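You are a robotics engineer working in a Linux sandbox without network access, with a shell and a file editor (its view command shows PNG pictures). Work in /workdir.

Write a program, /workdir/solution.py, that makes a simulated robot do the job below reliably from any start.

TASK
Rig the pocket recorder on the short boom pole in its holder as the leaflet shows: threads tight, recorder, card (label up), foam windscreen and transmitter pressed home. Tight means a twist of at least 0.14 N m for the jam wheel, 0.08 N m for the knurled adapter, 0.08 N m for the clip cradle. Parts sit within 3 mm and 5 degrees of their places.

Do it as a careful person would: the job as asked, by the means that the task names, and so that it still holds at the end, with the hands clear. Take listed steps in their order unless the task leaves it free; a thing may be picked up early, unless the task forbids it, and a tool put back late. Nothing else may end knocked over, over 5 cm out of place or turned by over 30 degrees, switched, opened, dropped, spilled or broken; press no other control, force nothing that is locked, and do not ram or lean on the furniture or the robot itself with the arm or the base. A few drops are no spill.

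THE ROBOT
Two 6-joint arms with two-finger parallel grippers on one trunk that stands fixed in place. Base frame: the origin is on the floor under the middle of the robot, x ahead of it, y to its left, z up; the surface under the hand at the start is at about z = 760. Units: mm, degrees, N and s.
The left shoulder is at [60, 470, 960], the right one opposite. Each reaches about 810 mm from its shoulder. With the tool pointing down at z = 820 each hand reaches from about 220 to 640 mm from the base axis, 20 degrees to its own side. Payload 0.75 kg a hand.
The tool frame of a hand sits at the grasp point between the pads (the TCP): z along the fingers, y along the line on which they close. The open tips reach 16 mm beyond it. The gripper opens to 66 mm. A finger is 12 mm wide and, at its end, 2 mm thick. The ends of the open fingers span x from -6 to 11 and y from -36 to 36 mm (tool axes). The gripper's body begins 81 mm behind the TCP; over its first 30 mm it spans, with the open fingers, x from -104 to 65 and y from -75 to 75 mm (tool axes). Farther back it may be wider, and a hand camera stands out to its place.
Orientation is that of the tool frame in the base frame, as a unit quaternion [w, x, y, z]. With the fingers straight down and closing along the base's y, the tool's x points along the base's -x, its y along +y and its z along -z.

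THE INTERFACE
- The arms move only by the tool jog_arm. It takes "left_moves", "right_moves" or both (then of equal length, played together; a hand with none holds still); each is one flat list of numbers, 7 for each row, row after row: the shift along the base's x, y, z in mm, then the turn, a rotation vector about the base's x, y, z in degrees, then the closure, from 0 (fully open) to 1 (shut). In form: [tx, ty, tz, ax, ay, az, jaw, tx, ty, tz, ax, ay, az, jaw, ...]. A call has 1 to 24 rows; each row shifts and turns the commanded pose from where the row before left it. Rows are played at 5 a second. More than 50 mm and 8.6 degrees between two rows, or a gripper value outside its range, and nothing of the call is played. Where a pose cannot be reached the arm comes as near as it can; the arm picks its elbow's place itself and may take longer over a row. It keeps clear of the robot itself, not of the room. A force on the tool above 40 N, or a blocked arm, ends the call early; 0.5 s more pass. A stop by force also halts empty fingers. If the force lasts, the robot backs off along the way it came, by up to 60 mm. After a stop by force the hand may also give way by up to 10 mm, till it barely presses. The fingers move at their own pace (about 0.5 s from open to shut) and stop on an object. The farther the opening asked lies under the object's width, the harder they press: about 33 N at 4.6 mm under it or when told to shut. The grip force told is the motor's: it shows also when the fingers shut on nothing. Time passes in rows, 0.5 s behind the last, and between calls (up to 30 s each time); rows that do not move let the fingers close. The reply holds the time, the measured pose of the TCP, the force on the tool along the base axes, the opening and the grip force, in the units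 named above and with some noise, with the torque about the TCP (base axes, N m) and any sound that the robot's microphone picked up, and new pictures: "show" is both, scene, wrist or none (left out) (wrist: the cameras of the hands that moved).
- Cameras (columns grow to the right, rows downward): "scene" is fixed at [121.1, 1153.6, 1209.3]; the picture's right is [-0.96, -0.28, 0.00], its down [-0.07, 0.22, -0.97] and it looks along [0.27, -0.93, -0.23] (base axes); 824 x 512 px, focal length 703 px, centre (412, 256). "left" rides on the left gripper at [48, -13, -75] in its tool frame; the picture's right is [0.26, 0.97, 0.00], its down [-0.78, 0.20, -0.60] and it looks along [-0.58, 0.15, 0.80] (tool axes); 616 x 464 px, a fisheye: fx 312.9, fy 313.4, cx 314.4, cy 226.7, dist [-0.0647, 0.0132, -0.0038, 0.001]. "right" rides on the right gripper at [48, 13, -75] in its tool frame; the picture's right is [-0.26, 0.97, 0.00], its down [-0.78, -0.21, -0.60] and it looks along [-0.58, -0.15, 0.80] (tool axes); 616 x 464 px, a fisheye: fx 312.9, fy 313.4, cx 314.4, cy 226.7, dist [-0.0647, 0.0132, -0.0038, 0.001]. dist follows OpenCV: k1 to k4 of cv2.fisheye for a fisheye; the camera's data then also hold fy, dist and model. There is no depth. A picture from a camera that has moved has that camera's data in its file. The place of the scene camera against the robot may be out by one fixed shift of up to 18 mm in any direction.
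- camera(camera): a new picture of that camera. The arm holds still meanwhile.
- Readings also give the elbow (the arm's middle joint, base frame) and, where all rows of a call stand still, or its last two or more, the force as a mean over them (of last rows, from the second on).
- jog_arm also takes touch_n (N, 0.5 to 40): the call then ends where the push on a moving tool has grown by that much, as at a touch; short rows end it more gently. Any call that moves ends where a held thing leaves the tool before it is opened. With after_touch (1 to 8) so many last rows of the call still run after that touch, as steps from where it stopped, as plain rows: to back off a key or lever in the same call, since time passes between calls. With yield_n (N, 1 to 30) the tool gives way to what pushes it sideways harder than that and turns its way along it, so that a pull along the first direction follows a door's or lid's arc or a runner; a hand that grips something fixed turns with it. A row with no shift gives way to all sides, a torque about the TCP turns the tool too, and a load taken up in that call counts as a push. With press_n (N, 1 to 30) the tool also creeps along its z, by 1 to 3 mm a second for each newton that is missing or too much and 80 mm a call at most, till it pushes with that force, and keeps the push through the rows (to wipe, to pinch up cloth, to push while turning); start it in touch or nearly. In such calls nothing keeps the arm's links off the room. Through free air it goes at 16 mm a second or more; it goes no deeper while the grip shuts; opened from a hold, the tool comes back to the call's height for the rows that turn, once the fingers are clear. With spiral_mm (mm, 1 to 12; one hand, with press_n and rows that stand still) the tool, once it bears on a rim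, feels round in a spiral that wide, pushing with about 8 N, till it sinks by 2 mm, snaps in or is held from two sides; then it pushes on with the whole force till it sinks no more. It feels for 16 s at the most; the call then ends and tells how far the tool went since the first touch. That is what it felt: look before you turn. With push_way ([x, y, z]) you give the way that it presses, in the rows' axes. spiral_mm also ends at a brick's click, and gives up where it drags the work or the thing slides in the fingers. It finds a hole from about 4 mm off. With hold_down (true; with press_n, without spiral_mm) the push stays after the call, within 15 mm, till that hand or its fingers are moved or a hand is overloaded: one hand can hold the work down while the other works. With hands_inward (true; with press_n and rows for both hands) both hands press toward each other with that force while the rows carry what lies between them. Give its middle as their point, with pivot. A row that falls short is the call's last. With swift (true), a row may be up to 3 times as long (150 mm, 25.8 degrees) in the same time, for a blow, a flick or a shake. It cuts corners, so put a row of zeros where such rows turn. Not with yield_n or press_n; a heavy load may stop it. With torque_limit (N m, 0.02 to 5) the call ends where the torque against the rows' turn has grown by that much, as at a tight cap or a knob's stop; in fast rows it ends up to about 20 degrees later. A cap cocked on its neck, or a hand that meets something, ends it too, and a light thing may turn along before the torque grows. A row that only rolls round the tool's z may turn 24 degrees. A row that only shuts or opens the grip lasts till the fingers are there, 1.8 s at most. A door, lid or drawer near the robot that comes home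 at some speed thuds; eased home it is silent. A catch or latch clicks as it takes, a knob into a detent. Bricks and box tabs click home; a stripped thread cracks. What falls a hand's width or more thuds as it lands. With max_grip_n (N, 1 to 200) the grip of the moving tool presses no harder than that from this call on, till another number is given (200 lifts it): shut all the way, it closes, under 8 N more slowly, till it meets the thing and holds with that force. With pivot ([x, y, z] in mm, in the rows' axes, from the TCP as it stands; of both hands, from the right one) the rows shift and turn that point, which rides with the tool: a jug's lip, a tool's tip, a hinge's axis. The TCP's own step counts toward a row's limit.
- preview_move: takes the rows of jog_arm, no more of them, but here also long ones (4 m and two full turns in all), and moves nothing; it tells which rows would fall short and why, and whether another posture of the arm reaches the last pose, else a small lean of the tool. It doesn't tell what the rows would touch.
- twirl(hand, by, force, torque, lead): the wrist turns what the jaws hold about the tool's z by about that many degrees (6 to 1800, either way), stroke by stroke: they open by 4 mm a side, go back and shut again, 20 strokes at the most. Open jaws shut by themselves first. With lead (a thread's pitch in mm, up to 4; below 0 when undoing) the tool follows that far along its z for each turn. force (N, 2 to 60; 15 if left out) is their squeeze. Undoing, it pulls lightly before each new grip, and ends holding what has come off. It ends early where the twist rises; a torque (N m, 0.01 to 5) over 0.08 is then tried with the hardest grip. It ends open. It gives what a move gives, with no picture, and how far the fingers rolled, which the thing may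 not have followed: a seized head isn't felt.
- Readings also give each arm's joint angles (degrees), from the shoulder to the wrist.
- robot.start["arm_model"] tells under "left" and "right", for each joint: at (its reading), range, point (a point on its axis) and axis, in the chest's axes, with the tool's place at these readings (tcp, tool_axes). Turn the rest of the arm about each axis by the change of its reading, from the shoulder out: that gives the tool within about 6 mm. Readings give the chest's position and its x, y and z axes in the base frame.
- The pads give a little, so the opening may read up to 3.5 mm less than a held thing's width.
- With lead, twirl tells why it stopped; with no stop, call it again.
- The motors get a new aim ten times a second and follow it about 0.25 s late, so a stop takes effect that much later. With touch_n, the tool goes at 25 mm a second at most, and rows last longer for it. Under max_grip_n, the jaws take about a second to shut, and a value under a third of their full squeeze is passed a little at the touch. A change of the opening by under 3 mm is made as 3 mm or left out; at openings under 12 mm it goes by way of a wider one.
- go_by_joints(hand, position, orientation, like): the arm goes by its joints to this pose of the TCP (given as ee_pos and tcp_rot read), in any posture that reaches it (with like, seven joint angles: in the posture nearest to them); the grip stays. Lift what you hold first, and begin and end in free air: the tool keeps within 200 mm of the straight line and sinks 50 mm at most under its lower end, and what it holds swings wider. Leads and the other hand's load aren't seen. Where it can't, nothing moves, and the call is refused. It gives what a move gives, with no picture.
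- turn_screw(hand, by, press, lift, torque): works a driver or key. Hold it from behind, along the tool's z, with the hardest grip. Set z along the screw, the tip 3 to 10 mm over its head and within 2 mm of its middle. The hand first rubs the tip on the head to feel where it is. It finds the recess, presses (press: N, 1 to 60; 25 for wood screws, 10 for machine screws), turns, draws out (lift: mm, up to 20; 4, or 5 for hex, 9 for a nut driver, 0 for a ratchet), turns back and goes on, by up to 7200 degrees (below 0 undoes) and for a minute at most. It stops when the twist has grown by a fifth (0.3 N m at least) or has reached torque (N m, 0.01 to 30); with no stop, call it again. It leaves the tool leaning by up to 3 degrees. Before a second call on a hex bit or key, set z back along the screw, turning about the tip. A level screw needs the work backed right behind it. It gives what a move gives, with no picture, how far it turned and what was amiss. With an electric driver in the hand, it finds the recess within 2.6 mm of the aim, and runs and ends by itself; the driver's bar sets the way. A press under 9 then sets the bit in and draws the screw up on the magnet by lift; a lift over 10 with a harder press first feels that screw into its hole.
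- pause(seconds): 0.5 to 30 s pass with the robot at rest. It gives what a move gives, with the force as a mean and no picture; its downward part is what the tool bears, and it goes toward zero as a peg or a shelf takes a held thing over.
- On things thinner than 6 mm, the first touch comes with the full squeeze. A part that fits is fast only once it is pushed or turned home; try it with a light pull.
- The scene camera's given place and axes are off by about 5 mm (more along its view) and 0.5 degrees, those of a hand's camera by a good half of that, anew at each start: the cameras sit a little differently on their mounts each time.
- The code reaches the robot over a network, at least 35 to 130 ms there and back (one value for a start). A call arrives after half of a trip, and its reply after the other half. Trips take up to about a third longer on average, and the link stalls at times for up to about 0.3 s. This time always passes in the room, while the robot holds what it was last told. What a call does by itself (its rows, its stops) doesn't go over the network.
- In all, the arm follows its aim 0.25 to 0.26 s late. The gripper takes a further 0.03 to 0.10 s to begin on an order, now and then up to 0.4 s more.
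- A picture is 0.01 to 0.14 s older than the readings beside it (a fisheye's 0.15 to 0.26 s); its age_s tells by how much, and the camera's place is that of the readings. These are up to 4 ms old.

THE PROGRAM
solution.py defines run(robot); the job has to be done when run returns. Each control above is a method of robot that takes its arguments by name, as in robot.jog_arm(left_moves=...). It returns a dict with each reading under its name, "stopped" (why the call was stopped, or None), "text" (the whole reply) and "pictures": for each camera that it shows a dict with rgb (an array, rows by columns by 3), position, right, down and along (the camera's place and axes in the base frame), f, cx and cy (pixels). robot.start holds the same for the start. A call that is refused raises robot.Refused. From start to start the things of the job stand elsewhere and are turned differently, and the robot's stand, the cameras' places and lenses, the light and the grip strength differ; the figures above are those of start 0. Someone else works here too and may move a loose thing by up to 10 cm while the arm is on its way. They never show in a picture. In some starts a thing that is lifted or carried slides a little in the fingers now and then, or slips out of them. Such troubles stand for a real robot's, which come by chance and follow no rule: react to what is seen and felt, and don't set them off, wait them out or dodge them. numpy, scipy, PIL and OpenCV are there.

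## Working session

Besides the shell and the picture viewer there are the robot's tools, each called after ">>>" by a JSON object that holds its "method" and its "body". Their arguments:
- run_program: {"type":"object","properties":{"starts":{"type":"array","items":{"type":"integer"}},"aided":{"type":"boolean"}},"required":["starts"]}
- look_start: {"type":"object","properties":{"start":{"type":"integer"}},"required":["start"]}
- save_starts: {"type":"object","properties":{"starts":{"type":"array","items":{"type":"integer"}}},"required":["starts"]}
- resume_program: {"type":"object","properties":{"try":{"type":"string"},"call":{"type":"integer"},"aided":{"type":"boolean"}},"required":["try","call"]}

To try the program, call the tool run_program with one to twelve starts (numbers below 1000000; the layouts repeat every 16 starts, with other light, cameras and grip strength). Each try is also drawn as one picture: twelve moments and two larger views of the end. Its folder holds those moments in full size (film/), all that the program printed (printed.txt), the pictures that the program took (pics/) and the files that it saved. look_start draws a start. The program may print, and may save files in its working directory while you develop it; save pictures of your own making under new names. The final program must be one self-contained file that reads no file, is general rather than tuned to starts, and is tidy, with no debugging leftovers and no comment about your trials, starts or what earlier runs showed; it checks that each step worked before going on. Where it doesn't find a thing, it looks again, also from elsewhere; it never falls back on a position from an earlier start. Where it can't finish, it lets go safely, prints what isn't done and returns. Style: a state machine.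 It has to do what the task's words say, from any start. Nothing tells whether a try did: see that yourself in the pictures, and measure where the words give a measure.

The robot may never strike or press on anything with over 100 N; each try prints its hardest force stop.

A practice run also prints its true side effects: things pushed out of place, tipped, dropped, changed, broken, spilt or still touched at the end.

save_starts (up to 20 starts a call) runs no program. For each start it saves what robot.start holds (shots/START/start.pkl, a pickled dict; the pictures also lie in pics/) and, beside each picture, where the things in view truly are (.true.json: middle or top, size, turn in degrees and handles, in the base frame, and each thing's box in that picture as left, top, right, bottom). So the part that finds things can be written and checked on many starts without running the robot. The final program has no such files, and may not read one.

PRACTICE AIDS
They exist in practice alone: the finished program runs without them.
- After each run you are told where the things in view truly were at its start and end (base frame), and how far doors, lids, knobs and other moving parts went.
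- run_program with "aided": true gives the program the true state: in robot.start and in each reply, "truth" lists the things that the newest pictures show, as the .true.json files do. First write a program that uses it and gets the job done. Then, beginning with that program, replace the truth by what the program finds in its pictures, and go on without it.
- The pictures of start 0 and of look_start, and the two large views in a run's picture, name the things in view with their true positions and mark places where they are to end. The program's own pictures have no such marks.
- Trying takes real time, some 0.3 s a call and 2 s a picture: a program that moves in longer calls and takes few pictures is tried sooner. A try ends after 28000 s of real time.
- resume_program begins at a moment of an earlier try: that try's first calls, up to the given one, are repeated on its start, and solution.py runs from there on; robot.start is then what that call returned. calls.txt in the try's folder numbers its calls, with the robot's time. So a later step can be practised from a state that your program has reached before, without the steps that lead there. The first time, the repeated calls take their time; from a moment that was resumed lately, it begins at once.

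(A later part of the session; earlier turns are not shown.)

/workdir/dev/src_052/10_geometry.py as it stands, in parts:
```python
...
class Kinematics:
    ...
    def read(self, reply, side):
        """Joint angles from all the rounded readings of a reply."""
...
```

```bash
cd /workdir/dev; cat lib.py t6.py; sed -n 1,99p rec.py; sed -n 132,200p rec.py; ls ../runs/053_start61 | head -50
```

```text
import glob,pickle,json,os,sys,time
for _f in sorted(glob.glob('/workdir/src/*.py')): exec(compile(open(_f).read(),_f,'exec'))
from tools import sheet,save,zoom,truth,start
np.set_printoptions(linewidth=200,suppress=True,precision=2)
def told(d): return pose(d['position'],Rotation.from_matrix(np.column_stack([d['right'],d['down'],d['along']])).as_matrix())
def oldlog(run): return pickle.load(open(glob.glob(f'/workdir/runs/{run}*/log.pkl')[0],'rb'))
def pics(name='loc004'):
    out=[]
    for e in pickle.load(open(f'/workdir/dev/{name}.pkl','rb')):
        P=Picture(e['data']); P.frame=e['frame']; P.e=e; out.append(P)
    return out
def plane(P,frame,u0,u1,v0,v1,res,gamma=1.0,tick=10):
    """picture resampled on the xy plane of frame"""
    us=np.arange(u0,u1,res); vs=np.arange(v1,v0,-res); U,V=np.meshgrid(us,vs)
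    px=P.pixels(apply(frame,np.stack([U,V,0*U],-1).reshape(-1,3))).reshape(U.shape+(2,)).astype(np.float32)
    im=cv2.remap(P.rgb,px[...,0],px[...,1],cv2.INTER_CUBIC); im=(255*(im/255.)**gamma).astype(np.uint8)
    for u in range(int(math.ceil(u0/tick))*tick,int(u1),tick):
        x=int((u-u0)/res); cv2.line(im,(x,0),(x,8),(255,255,0),1); cv2.putText(im,str(u),(x-10,20),0,0.38,(255,255,0),1,cv2.LINE_AA)
        for v in range(int(math.ceil(v0/tick))*tick,int(v1),tick): im[max(0,int((v1-v)/res)-1):int((v1-v)/res)+1,max(0,x-1):x+1]=(255,0,255)
    for v in range(int(math.ceil(v0/tick))*tick,int(v1),tick):
        y=int((v1-v)/res); cv2.line(im,(0,y),(8,y),(255,255,0),1); cv2.putText(im,str(v),(10,y+4),0,0.38,(255,255,0),1,cv2.LINE_AA)
    return im
def draw(P,items,z=3,size=None,gamma=0.8,reach=2,covers=()):
    """zoomed overlay of [(pieces,frame)]"""
    Es=[Edges(P,p,f,reach,covers) for p,f in items]; Es=[e for e in Es if e.count]
    px=np.vstack([e.pixels for e in Es]) if Es else np.array([[0,0],[616,464]]); c=(px.min(0)+px.max(0))/2
    size=size or 400; z=min(6,size/(np.ptp(px,axis=0).max()+24)); o=c-size/2/z
    M=np.array([[1/z,0,o[0]],[0,1/z,o[1]]]); im=cv2.warpAffine(P.rgb,M,(size,size),flags=cv2.INTER_CUBIC|cv2.WARP_INVERSE_MAP)
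    im=(255*(im/255.)**gamma).astype(np.uint8)
    for e in Es:
        for p,s,of in zip(e.pixels,e.strength,e.offset):
            u=((p-o)*z*4).round().astype(int); cv2.circle(im,tuple(map(int,u)),4,(0,255,255) if s>.25 and abs(of)<1 else (255,0,255),-1,cv2.LINE_AA,2)
    return im
def balance(P):
    g=is_green(P.soft); P.soft=P.soft*(np.array([140,180,148])/np.median(P.soft[g],axis=0)).astype(np.float32)
def rundir(run,st=None): return sorted(glob.glob(f'/workdir/runs/{run:03d}_start{st if st is not None else "*"}'))[0]
_LOG={}
def logpics(run,st=None,lo=0,hi=1e9):
    out=[]
    if (run,st) not in _LOG: _LOG.clear(); _LOG[run,st]=pickle.load(open(rundir(run,st)+'/log.pkl','rb'))
    for e in _LOG[run,st]:
        if not lo<=e['call']<=hi: continue
        P=Picture(dict(rgb=cv2.imdecode(np.frombuffer(e['rgb'],np.uint8),1),**e['lens'])); P.e=e
        P.frame,P.tool,P.located=e['frame'],e['tool'],e['located']; P.soft=P.soft*e['gain']
        P.fingers=P.hidden=paint(P,finger_pieces(e['gap']),P.tool,3); out.append(P)
    return out
NAMES={'wheel':'jam wheel','adapter':'knurled adapter','cradle':'clip cradle','recorder':'pocket recorder','card':'recorder card','foam':'foam windscreen','transmitter':'plug-in transmitter'}
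def true_places(st):
    T=truth(st%16); b=np.array(T['work board']['centre'],float); b[2]=771
    return {k:(np.array(T[v]['centre'])-b,T[v]['yaw'],T[v]['tilt']) for k,v in NAMES.items()}
def note(*a): print(*a)
def off_truth(*a): return ''
class FakeRobot:
    def __init__(s,st): s.start=start(st)
def true_frames(st):
    T=true_places(st); out={}
    out['holder']=flat(75.3,.2,0,0); out['stud']=flat(75.3,.2,0,0)
    def put(n,up,yaw_dir,axis):
        F=resting(n,up,T[n][0][:2],0.0); d=F[:3,axis]; out[n]=squared_up(n,resting(n,up,T[n][0][:2],yaw_dir-math.degrees(math.atan2(d[1],d[0]))))
    put('wheel',EZ,0,0); put('adapter',EY,T['adapter'][1]-90,2); put('cradle',TAIL_DOWN if T['cradle'][2]>10 else EZ,T['cradle'][1]+90,1)
    put('recorder',EZ,T['recorder'][1]+90,1); put('card',EZ,180,1); put('foam',EY,0,2); put('transmitter',EY,180,2)
    return out
def fake(st,cls=None):
    B=(cls or Handler)(FakeRobot(st)); T=truth(st); b=np.array(T['work board']['centre'],float); b[2]=771; B.board=b
    for h in B.hands.values(): h.calibration.terms[:3]=b
    B.parts=true_frames(st); B.fixtures=boxes_at(np.eye(4),[((-112,-100),(266,298),(0,16)),((-83,-67),(-300,-260),(0,14))])
    return B
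def held(run,st,name):
    L=logpics(run,st); return [(i,P,L[i+1].e['seat'] if i+1<len(L) else P.e['seat']) for i,P in enumerate(L) if P.e['load']==name]
def show(ims,cols=4,labels=None): sheet(ims,cols,'/workdir/pics/a.png',labels)
from t4 import *
def load(run,st,call):
    s=pickle.load(open(rundir(run,st)+f'/state_{call}.pkl','rb')); B=fake(st%16,Rigger)
    for k in ('board','parts','fixtures','out','to_turn','fitted','upset','stop_yaw','searches'): setattr(B,k,s.get(k,getattr(B,k)))
    for side,d in s['hands'].items():
        h=B.hands[side]; h.kinematics.__dict__.update(d.pop('kin')); h.calibration.__dict__.update(d.pop('cal')); h.__dict__.update(d)
    return B
if __name__=='__main__':
    B=load(41,11,951)
    for f,h in B.fixtures: print(f[:3,3],h)
    print(B.parts['card']); print({k:v[:3,3] for k,v in B.parts.items()})
    tools,cost=grips('card'); ways,wo=ways_of(B,'card')
    for h in B.hands.values():
        print(h.side,B.ease_of_taking(h,'card',B.parts['card'][None],tools,2.1)[0].round(1)); print(B.ease(h,ways[None]@tools[:,None,None],10,B.boxes('card',*wo))[:,0].round(1))
import pickle, time, traceback
LOG = []
_out = open('notes.txt', 'w')
np.set_printoptions(linewidth=200, suppress=True, precision=1)


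def note(*a):
    print(*a, file=_out, flush=True)


_look = Hand.look


def _logged_look(self, cells=0):
    guess = self.tool @ self.calibration.mount
    p = _look(self, cells)
    LOG.append(dict(side=self.side, rgb=p.rgb, lens=dict(f=p.focal[0], fy=p.focal[1], cx=p.centre[0], cy=p.centre[1], dist=p.dist),
                    frame=p.frame, tool=p.tool, located=p.located, gap=self.gap, gain=self.gain, q=self.q, load=self.load, seat=self.seat,
                    call=CALLS[0], time=self.time, truth=self.robot.last.get('truth')))
    note('look', len(LOG) - 1, 'call', CALLS[0], self.side, p.located, small_steps(guess, p.frame))
    return p


Hand.look = _logged_look
CALLS = [0]


class Counted:
    def __init__(self, robot):
        self.robot, self.start, self.Refused = robot, robot.start, robot.Refused

    def __getattr__(self, name):
        def call(**k):
            CALLS[0] += 1
            r = getattr(self.robot, name)(**k)
            self.__dict__['last'] = r
            t = [l for l in r['text'].split('\n') if not (l.startswith(('time', 'left_', 'right_', 'chest', 'stops so')) or 'joints allow' in l)]
            if name != 'camera' and (t or r.get('stopped')):
                note('   call', CALLS[0], name, r.get('stopped'), t)
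            return r
        return call


def off_truth(B, name, frame):
    """fitted middle minus true centre, fitted and true tilt"""
    for t in LOG[-1].get('truth') or []:
        if t['name'] == NAMES[name]:
            pts = apply(frame, solid_points(name))
            return 'TRUTH %s tilt %d/%d' % (apply(frame, middle_of(name)) + TRUE_BOARD(ROBOT[0]) - t['centre'], tilt_of(frame), t['tilt'])
    return ''


def dump():
    for e in LOG:
        if not isinstance(e['rgb'], bytes):
            e['rgb'] = cv2.imencode('.png', e['rgb'])[1].tobytes()
    pickle.dump(LOG, open('log.pkl', 'wb'))
    pickle.dump(READS, open('reads.pkl', 'wb'))


_run = run


def experiment(robot):
    ROBOT.append(robot)
    if 'STATE' in globals():
        B = restore(robot, STATE)
        B.__class__ = Rigger
        print('stuck', work(B, B.extra['state']))
        for side in list(B.out): B.park(B.hands[side])
    else:
        _run(robot)


ROBOT, TW = [], []


def enter_state(B, state):
    B.extra = dict(state=state)
    if CALLS[0] and 'truth' in ROBOT[0].start:
        r = ROBOT[0].camera(camera=list(B.out)[0])
        for t in r.get('truth', []):
            if t['name'] in [NAMES[k] for k in NAMES if k in PREVIOUS[0] or (k == 'adapter' and 'tighten the cradle' == PREVIOUS[0]) or (k == 'cradle' and 'press' in PREVIOUS[0])]: note('   TRUE', t['name'], t['centre'], t['yaw'], t['tilt'])
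    PREVIOUS[0] = state
    checkpoint(B, state + ' t=%d' % max(h.time for h in B.hands.values()))


PREVIOUS = ['']


def run(robot):
    try:
        experiment(Counted(robot))
    except Exception:
        note(traceback.format_exc())
        print(traceback.format_exc()[-600:])
    dump()


    B.holds = {k: (B.hands[side], g) for k, (side, g) in s.get('holds', {}).items()}
    return B


def true_of(robot, B, name):
    for t in robot.camera(camera='scene').get('truth', []):
        if name in t['name']:
            return np.array(t['centre']) - TRUE_BOARD(robot), t['yaw'], t['tilt']


def TRUE_BOARD(robot, keep=[]):
    if not keep:
        for t in robot.start.get('truth', []) + robot.robot.camera(camera='scene')['truth']:
            if t['name'] == 'work board':
                keep.append(np.array([t['centre'][0], t['centre'][1], 771.0]))
    return keep[0]


READS = []
_send = Hand.send


def _logged_send(self, *a, **k):
    r = _send(self, *a, **k)
    READS.append(dict(side=self.side, call=CALLS[0], q=self.q, aim=self.aim, force=self.force, moment=self.moment, gap=self.gap))
    return r


Hand.send = _logged_send
calls.txt
film
film.png
log.pkl
notes.txt
pics
printed.txt
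reads.pkl
solution.py
state_0.pkl
state_1011.pkl
state_1073.pkl
state_1092.pkl
state_1138.pkl
state_1176.pkl
state_1232.pkl
state_1282.pkl
state_1356.pkl
state_1378.pkl
state_1417.pkl
state_1476.pkl
state_216.pkl
state_39.pkl
state_447.pkl
state_627.pkl
state_703.pkl
state_812.pkl
state_88.pkl
state_889.pkl
```

```bash
cd /workdir/runs; python3 - <<'E'
import glob,re,collections
for part in ('card','recorder','foam','transmitter'):
  out=[]
  for d in sorted(glob.glob('04[0-9]_start*')+glob.glob('05*_start*')):
    try: L=open(d+'/notes.txt').read().split('\n')
    except: continue
    st=None;snap=False;last=None
    for l in L+['CHECKPOINT 0 end t=0']:
        if l.startswith('CHECKPOINT'):
            if st=='press the %s home'%part: out.append((res if snap else 'X%s'%last))
            st=' '.join(l.split()[2:-1]);snap=False;res=None;last=None
        if 'heard: snap' in l: snap=True
        if l.startswith('press ') or l.startswith('between '):
            last=l.split()[1] if l[0]=='p' else 'b'+l.split()[2]
            if snap and res is None: res=last
  print(part,out)
E
```

```text
card ['3.75', '2.75', '3.75', '2.75', '1.75', 'XNone', '0.75', '3.75', '4.75', '4.75', '4.75', '6.75', 'XNone', '2.75', '0.75', '4.75', '4.75', '0.75', '2.75', '2.75', '3.75', '3.75', 'X9.75', '0.75', '1.75', '2.75', '3.75', '0.75', '2.75', '5.75', '3.75', '2.75', '1.75', '1.75', '2.75', '0.75', '2.75', '0.75', 'X7.75', 'X8.75', 'X6.75', '6.75', '2.75', '2.75', 'X9.75', '1.75', '2.75']
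recorder ['17.8', '17.8', '12.2', 'X26.2', '17.8', '15', '20.6', '17.8', '15', '17.8', '15', '15', '15', '17.8', '17.8', '17.8', '15', '17.8', '17.8', '15', '17.8', '17.8', '17.8', '17.8', '15', '17.8', '17.8', '17.8', '17.8', '20.6', '15', '17.8', '17.8', '17.8', '15', '12.2', '15', '15', '17.8', '17.8', '20.6', '17.8', '17.8']
foam ['3.45', '4.55', '3.45', '3.45', '4.55', '4.55', '3.45', '4.55', '5.65', '3.45', '5.65', '4.55', '5.65', '4.55', '5.65', '3.45', '4.55', '5.65', '5.65', '4.55', 'X10.05', '4.55', '3.45', 'X10.05', '5.65', '5.65', '6.75', '3.45', '3.45', '5.65', '4.55', '4.55', '4.55', '3.45', '4.55', '3.45', '3.45', '5.65', '4.55', '3.45', '4.55', '4.55']
transmitter ['b13.2', 'b12.0', 'b12.0', 'b12.0', 'b14.5', 'b12.0', 'b12.0', 'b14.5', 'b12.0', 'Xb19.0', 'b12.0', 'b14.5', 'b17.0', 'b14.5', 'b14.5', 'b14.5', 'b14.5', 'b14.4', 'b12.0', 'b14.5', 'b14.5', 'b12.0', 'b12.0', 'Xb14.5', 'b14.5', 'b14.5', 'b17.0', 'b12.0', 'b14.5', 'b12.0', 'b14.5', 'b12.0', 'b12.0', 'b14.5', 'b14.5', 'b17.0', 'b12.0', 'b12.0', 'b19.5', 'b14.5', 'b12.0', 'b14.5']
```

```bash
cd /workdir; ls; ls src dev; wc -l src/*; cat src/85_pressing.py
```

```text
dev
pics
runs
shots
solution.py
src
start0
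dev:
arm0.py
base.py
build.py
d.sh
e.py
e1.py
e10.py
e11.py
e12.py
e13.py
e14.py
e15.py
e16.py
e17.py
e18.py
e19.py
e2.py
e3.py
e4.py
e40.py
e42.py
e43.py
e44.py
e45.py
e46.py
e47.py
e5.py
e6.py
e7.py
e8.py
e9.py
ebrace.py
ed.py
final.py
grid0.py
grid1.py
grid2.py
lib.py
loc004.pkl
n.sh
p1.py
rec.py
s.sh
shapefit.py
src_036
src_039
src_041
src_045
src_052
t1.py
t10.py
t11.py
t12.py
t13.py
t14.py
t15.py
t16.py
t17.py
t18.py
t19.py
t2.py
t20.py
t21.py
t22.py
t23.py
t24.py
t25.py
t26.py
t27.py
t28.py
t29.py
t3.py
t30.py
t31.py
t32.py
t33.py
t34.py
t4.py
t5.py
t6.py
t7.py
t8.py
t9.py
tools.py
x.py
y.sh

src:
10_geometry.py
20_board.py
30_calibration.py
40_shapes.py
45_fitting.py
48_finding.py
50_room.py
55_hand.py
60_bench.py
70_handling.py
80_rigging.py
85_pressing.py
90_machine.py
   192 src/10_geometry.py
   239 src/20_board.py
    99 src/30_calibration.py
   145 src/40_shapes.py
   166 src/45_fitting.py
   290 src/48_finding.py
    72 src/50_room.py
   255 src/55_hand.py
   289 src/60_bench.py
   388 src/70_handling.py
   285 src/80_rigging.py
   274 src/85_pressing.py
    52 src/90_machine.py
  2746 total
# ----------------------------------------------------------------------------------------------------------------------
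# The push fits
# ----------------------------------------------------------------------------------------------------------------------
class Port:
    """Where a part sits on its host, how far it goes in along its -z, the push that starts it, and the hardest push
    that the host stands without being held."""

    def __init__(self, host, home, depth, touch, force):
        self.host, self.home, self.depth, self.touch, self.force = host, home, depth, touch, force


PORTS = {"recorder": Port("cradle", pose((0.0, 9.8, CRADLE_FLOOR + 1.2)), 17.8, 2.0, 28.0),
         "card": Port("recorder", pose(SLOT - 23.5 * EX, np.column_stack([EY, EZ, EX])), 23.5, 1.5, 10.0),
         "foam": Port("recorder", pose((0.0, 56.0, 15.0), np.column_stack([-EX, EZ, EY])), 25.0, 2.5, 11.0),
         "transmitter": Port("recorder", pose(JACK + (0.0, 13.8, 0.8), np.column_stack([EX, EZ, -EY])), 13.8, 3.0, 5.0)}
# What is tried each time that a part stands at the rim of its port: a share of the starting push, and circles to rub in.
FEELING = ((0.0, ()), (0.3, ()), (1.0, ()), (1.0, (1.2,)), (1.0, (1.2, 2.4)), (1.4, (1.2,)), (1.4, ()))
FINGER_ENDS = corners((-0.8, 8.8), (-1.8, 1.8), (14.8,))


class Rigger(Screwer):
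    def __init__(self, robot):
        super().__init__(robot)
        self.fitted, self.snapped, self.pressed = set(), set(), set()
        self.pops, self.jostled = 0, False

    def heard(self, sound):
        return sum(hand.sounds.count(sound) for hand in self.hands.values())

    def home(self, name):
        return self.parts[PORTS[name].host] @ PORTS[name].home

    def aimed(self, hand, out, offset=(0.0, 0.0)):
        """The tool frame that holds the load so far out of its home."""
        return self.home(hand.load) @ pose((*offset, out)) @ inverse(hand.seat)

    def standing(self, name, frame):
        """How far a part stands out of its home, and how far beside the way there."""
        place = (inverse(self.home(name)) @ frame)[:3, 3]
        return place[2], norm(place[:2])

    def guided(self, hand):
        """A narrow port decides where the load runs; steering against that would only jam it."""
        return (inverse(self.home(hand.load)) @ hand.part)[:2, 3] * (0.7 if hand.load in ("card", "transmitter") else 0.0)

    def sight(self, hand, carried=False):
        """Look at the load, and in the same picture at the recorder if that is where the load goes.
        False if the recorder is not made out."""
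        picture, name = self.inspect(hand, carried), hand.load
        if name == "recorder":
            return True
        seen = picture.tool @ inverse(hand.tool)
        covers = self.covers("recorder", "holder", "stud") + [(SHAPES[name], picture.tool @ hand.seat)]
        fit = Fit([picture], SHAPES["recorder"], seen @ self.parts["recorder"], loose(1.2, 0.2), (8, 6, 4, 3, 2, 2), covers)
        note('sight', step_to(seen @ self.parts["recorder"], fit.frame), round(fit.quality, 2), round(fit.seen, 2))
        if fit.quality < 0.4 or fit.seen < (0.3 if name == "foam" else 0.08):
            return False
        self.parts["recorder"] = inverse(seen) @ fit.frame
        return True

    def feel_in(self, hand, offset, doubt):
        """Move the load on toward its port, and feel round for the mouth where it meets the rim. True once it is in."""
        name, port, point, way = hand.load, PORTS[hand.load], hand.seat[:3, 3], -self.home(hand.load)[:3, 2]
        stands, out = 0, self.standing(name, hand.part)[0]
        while stands < len(FEELING):
            share, circles = FEELING[stands]
            force = share * port.touch * (out < port.depth + doubt)
            if out > port.depth - 2.0:
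                hand.plunge(self.aimed(hand, min(out - 1.0, port.depth - 0.5), offset), point, way, circles, force)
            else:
                hand.push(self.aimed(hand, 0.0, self.guided(hand)), point, way, force, min(port.depth - out, 3.5))
            rel(self, hand, 'enter %g %g' % (force, len(circles)))
            before, (out, beside) = out, self.standing(name, hand.part)
            stands += before - out < 0.6
            if out < port.depth - 4.0:
                self.inspect(hand)
                out, beside = self.standing(name, hand.part)
                if out < port.depth - 3.0:
                    return beside < 4.0
                stands += 1
        return False

    def enter(self, hand):
        """Bring the load into the mouth of its port. A miss may turn the rig, so it has to be seen before another try."""
        depth, way = PORTS[hand.load].depth, -self.home(hand.load)[:3, 2]
        self.travel(hand, hand.calibration.joints(self.aimed(hand, depth + 22.0)))
        self.sight(hand, carried=True)
        for attempt in range(4):
            offset = self.random.normal(0.0, 0.4 * attempt, 2)
            hand.slide(self.aimed(hand, depth + 12.0), 4.0)
            if not self.sight(hand) and attempt > 0:
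                break
            hand.settle(self.aimed(hand, depth + 7.0), hand.seat[:3, 3], way, across=0.6, tries=4)
            self.sight(hand)
            hand.settle(self.aimed(hand, depth + 3.5, offset), hand.seat[:3, 3], way, across=0.4, tries=4)
            rel(self, hand, 'near')
            if self.feel_in(hand, offset, 3.0 + 1.5 * attempt):
                return
            self.jostled = True
            hand.relax()
            hand.slide(shifted(hand.tool, (self.standing(hand.load, hand.part)[0] - depth - 12.0) * way), 4.0, free=False)
        raise Trouble("the %s did not go into its place" % hand.load)

    def insert(self, name):
        """Fetch a part and start it in its port."""
        if name not in self.fitted:
            self.snapped.discard(name)
            self.pressed.discard(name)
            self.keep_tight(False)
            way = [self.home(name) @ pose(out * EZ) for out in (PORTS[name].depth + 22.0, PORTS[name].depth, 0.0)]
            self.enter(self.fetch(name, np.array([way]), (PORTS[name].host, "cradle"))[0])

    def line_up(self, hand):
        """Lower the recorder to the cradle's floor so that it misses the lip at the tail."""
        for _ in range(4):
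            hand.settle(self.aimed(hand, 5.0), hand.seat[:3, 3], across=0.6)
            for _ in range(2):
                hand.plunge(self.aimed(hand, 1.0), hand.seat[:3, 3], -EZ)
                rel(self, hand, 'lined')
            if abs((inverse(self.home("recorder")) @ hand.part)[1, 3]) < 1.0:
                break

    def press(self, hand):
        """Push the load on, harder where it stands, till it snaps, leaves its way or stands the hardest push."""
        name, port, way = hand.load, PORTS[hand.load], -self.home(hand.load)[:3, 2]
        force, snaps, offset = 0.5 * port.touch, self.heard("snap"), self.guided(hand)
        out, beside = self.standing(name, hand.part)
        while force <= port.force and out > -4.0 and beside < 5.0 and self.heard("snap") == snaps:
            hand.push(self.aimed(hand, 0.0, offset), hand.seat[:3, 3], way, force, np.clip(out, 1.0, 3.0))
            rel(self, hand, 'press %g' % force)
            before, (out, beside) = out, self.standing(name, hand.part)
            force += max(1.0, port.force / 10.0) * (before - out < 0.7)

    def touch(self, hand, name, way):
        """Set the shut finger tips on the outer end of a fitted part. Gives their place and the point that touches."""
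        azimuth, lean, spin = corners(np.arange(0, 360, 15), np.arange(30, 91, 10), np.arange(0, 360, 45)).T
        turns = tool_turns(azimuth, lean, spin)
        turns = turns[turns[:, :, 2] @ way > 0.55]
        leads = np.exp(way @ turns @ FINGER_ENDS.T)
        tips = leads @ FINGER_ENDS / leads.sum(axis=1, keepdims=True)

        def tools():
            end = apply(self.parts[name], solid_points(name)[:, 2].max() * EZ)
            return pose(end - (turns @ tips[..., None])[..., 0], turns)

        steps = np.stack([shifted(tools(), -back * way) for back in (30.0, -5.0)], axis=1)
        ease = self.ease(hand, steps, 0.0, self.boxes(name)) + 1.5 * turns[:, :, 2] @ way
        best = ease.argmax()
        if not np.isfinite(ease[best]):
            raise Trouble("the %s hand does not reach the %s" % (hand.side, name))
        note('touch', hand.side, turns[best][:, 2], turns[best][:, 0], ease[best])
        self.out.add(hand.side)
        self.go(hand, hand.calibration.joints(steps[best, 0]), 0.0)
        self.refit(name, [hand.look()], 1.5, 2.0)
        goal, tip = tools()[best], tips[best]
        hand.slide(shifted(goal, -8.0 * way), 5.0)
        hand.settle(shifted(goal, -4.0 * way), tip, way, across=1.0, angle=3.0)
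        for _ in range(2):
            hand.plunge(goal, tip, way, force=1.0)
            note('touched', hand.miss(goal, tip), hand.force)
        return goal, tip

    def press_between(self):
        """Push the transmitter with the left finger tips while the right ones hold the rig against that at its nose."""
        left, right, way = self.hands["left"], self.hands["right"], -self.home("transmitter")[:3, 2]
        snaps = self.heard("snap")
        nose, tail = self.touch(right, "foam", -way), self.touch(left, "transmitter", way)
        hardest, force = min(24.0, left.strongest(tail[1], way), right.strongest(nose[1], way) + 4.0), 2.0
        while force < hardest and self.heard("snap") == snaps and not (left.stopped or right.stopped):
            force = min(force + 2.5, hardest)
            right.push(*nose, -way, force - 4.0, 1.0)
            left.push(*tail, way, force, 1.0)
            note('between', CALLS[0], round(force, 1), right.miss(*nose)[:3], right.force, left.miss(*tail)[:3], left.force)
            if max(norm(right.miss(*nose)[:3]), norm(left.miss(*tail)[:3])) > 14.0:
                break
        for force in np.arange(force - 7.0, 0.0, -5.0):
            for hand, contact, sense in ((left, tail, 1.0), (right, nose, -1.0)):
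                hand.push(*contact, sense * way, force, 0.0)
        left.relax()
        right.relax()
        left.slide(shifted(left.tool, -30.0 * way))
        right.slide(shifted(right.tool, 30.0 * way))

    def measure_recorder(self):
        """Look at the recorder in its cradle and at the stud below it, and take the cradle's turn from it."""
        frame, pictures, self.jostled = self.parts["recorder"], [], False
        for _ in range(2):
            pictures = self.views(apply(frame, middle_of("recorder")), 160.0, 2, pictures, elevation=50.0,
                                  without=("cradle", *PORTS))
            covers = [(SHAPES[name], frame @ PORTS[name].home) for name in self.fitted - {"recorder"}]
            fit = self.fit_near(pictures, SHAPES["recorder"], frame, loose((2.0, 2.0, 3.0), (1.5, 1.5, 4.0)), covers)
            if fit.quality > 0.25:
                for name in self.fitted - {"recorder"}:
                    self.parts[name] = fit.frame @ inverse(frame) @ self.parts[name]
                self.parts["recorder"] = fit.frame
                self.parts["cradle"] = self.on_stud(THREADS["cradle"].home, yaw_of(fit.frame))
                stack = self.fit_stack(pictures, ("wheel", "adapter"), self.covers("holder", "stud", "wheel", "adapter"))
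                if stack.quality > 0.3:
                    self.move_stud(stack.frame[:3, 3])
                note('recorder', step_to(self.home("recorder"), fit.frame), round(yaw_of(fit.frame), 1), round(fit.quality, 2), 'stack', stack.frame[:2, 3], round(stack.quality, 2))
                return
        self.fitted.discard("recorder")
        raise Lost("the recorder was not seen in the cradle")

    def measure_fit(self, name):
        """Look at a part in its port, and tell how far it is from its home."""
        self.measure_recorder()
        if name == "recorder":
            out, beside = self.standing(name, self.parts[name])
            return max(out, 0.4 * beside)
        frame, pictures = self.home(name) @ pose(max(0.0, self.standing(name, self.parts[name])[0]) * EZ), []
        for _ in range(2):
            pictures = self.views(apply(frame, 28.0 * EZ if name == "card" else middle_of(name)), 150.0, 2, pictures,
                                  elevation=50.0, without=("cradle", "recorder", name))
            fit = max((Fit(pictures, SHAPES[name], frame @ pose(out * EZ), loose((1.5, 1.5, 3.0), 1.5),
                           (14, 10, 7, 5, 3, 2, 2), [(SHAPES["recorder"], self.parts["recorder"])])
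                       for out in (0.0, -5.0, 5.0, 10.0)), key=lambda fit: fit.quality)
            note('fit', name, step_to(self.home(name), fit.frame), round(fit.quality, 2))
            if fit.quality > 0.25:
                self.parts[name] = fit.frame
                return self.standing(name, fit.frame)[0]
        self.fitted.discard(name)
        raise Lost("the %s was not seen in its place" % name)

    def is_home(self, name, pressed_twice):
        """A part is home if it has snapped and looks so; without the snap only after two pushes, and if it is very near."""
        return self.measure_fit(name) < (2.5 if name in self.snapped else 1.2 if pressed_twice else -np.inf)

    def press_home(self, name):
        """Press a started part home, taking hold of it anew if need be, and see that it is there."""
        if name in self.pressed:
            return
        (hand, grip), again = self.holds[name], name in self.fitted
        if hand.load != name:
            self.free_hands()
        snaps, thuds = self.heard("snap"), self.heard("thud")
        if hand.load or not self.is_home(name, False):
            if not hand.load and name != "transmitter":
                self.fitted.discard(name)
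                self.take(hand, name, grip, WIDTHS[name])
            if hand.load:
                if name == "recorder":
                    self.line_up(hand)
                self.press(hand)
                self.release(hand)
            self.fitted.add(name)
            if name == "transmitter" and (self.heard("snap"), self.heard("thud")) == (snaps, thuds):
                self.press_between()
            if self.heard("snap") > snaps:
                self.snapped.add(name)
            if not self.is_home(name, again):
                raise Trouble("the %s is not home" % name)
        self.pressed.add(name)
        if name == "recorder":
            self.pops = self.heard("pop")

    def keep_tight(self, always):
        """A push on one part may have undone the recorder's clip or the cradle's thread: see to that."""
        if self.jostled:
            self.free_hands()
            (self.measure_recorder if "recorder" in self.fitted else self.tighten_cradle)()
            self.jostled = False
        if "recorder" not in self.fitted:
            return
        out, beside = self.standing("recorder", self.parts["recorder"])
        if self.heard("pop") > self.pops or out > 2.5 or beside > 5.0:
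            self.pressed.discard("recorder")
            self.snapped.discard("recorder")
            raise Lost("the recorder has come loose")
        if always or self.cradle_to_turn() > 2.0:
            self.crank(("cradle", *self.fitted))
            self.measure_recorder()
            if self.cradle_to_turn() > 4.0:
                raise Trouble("the cradle is not at its stop")
```

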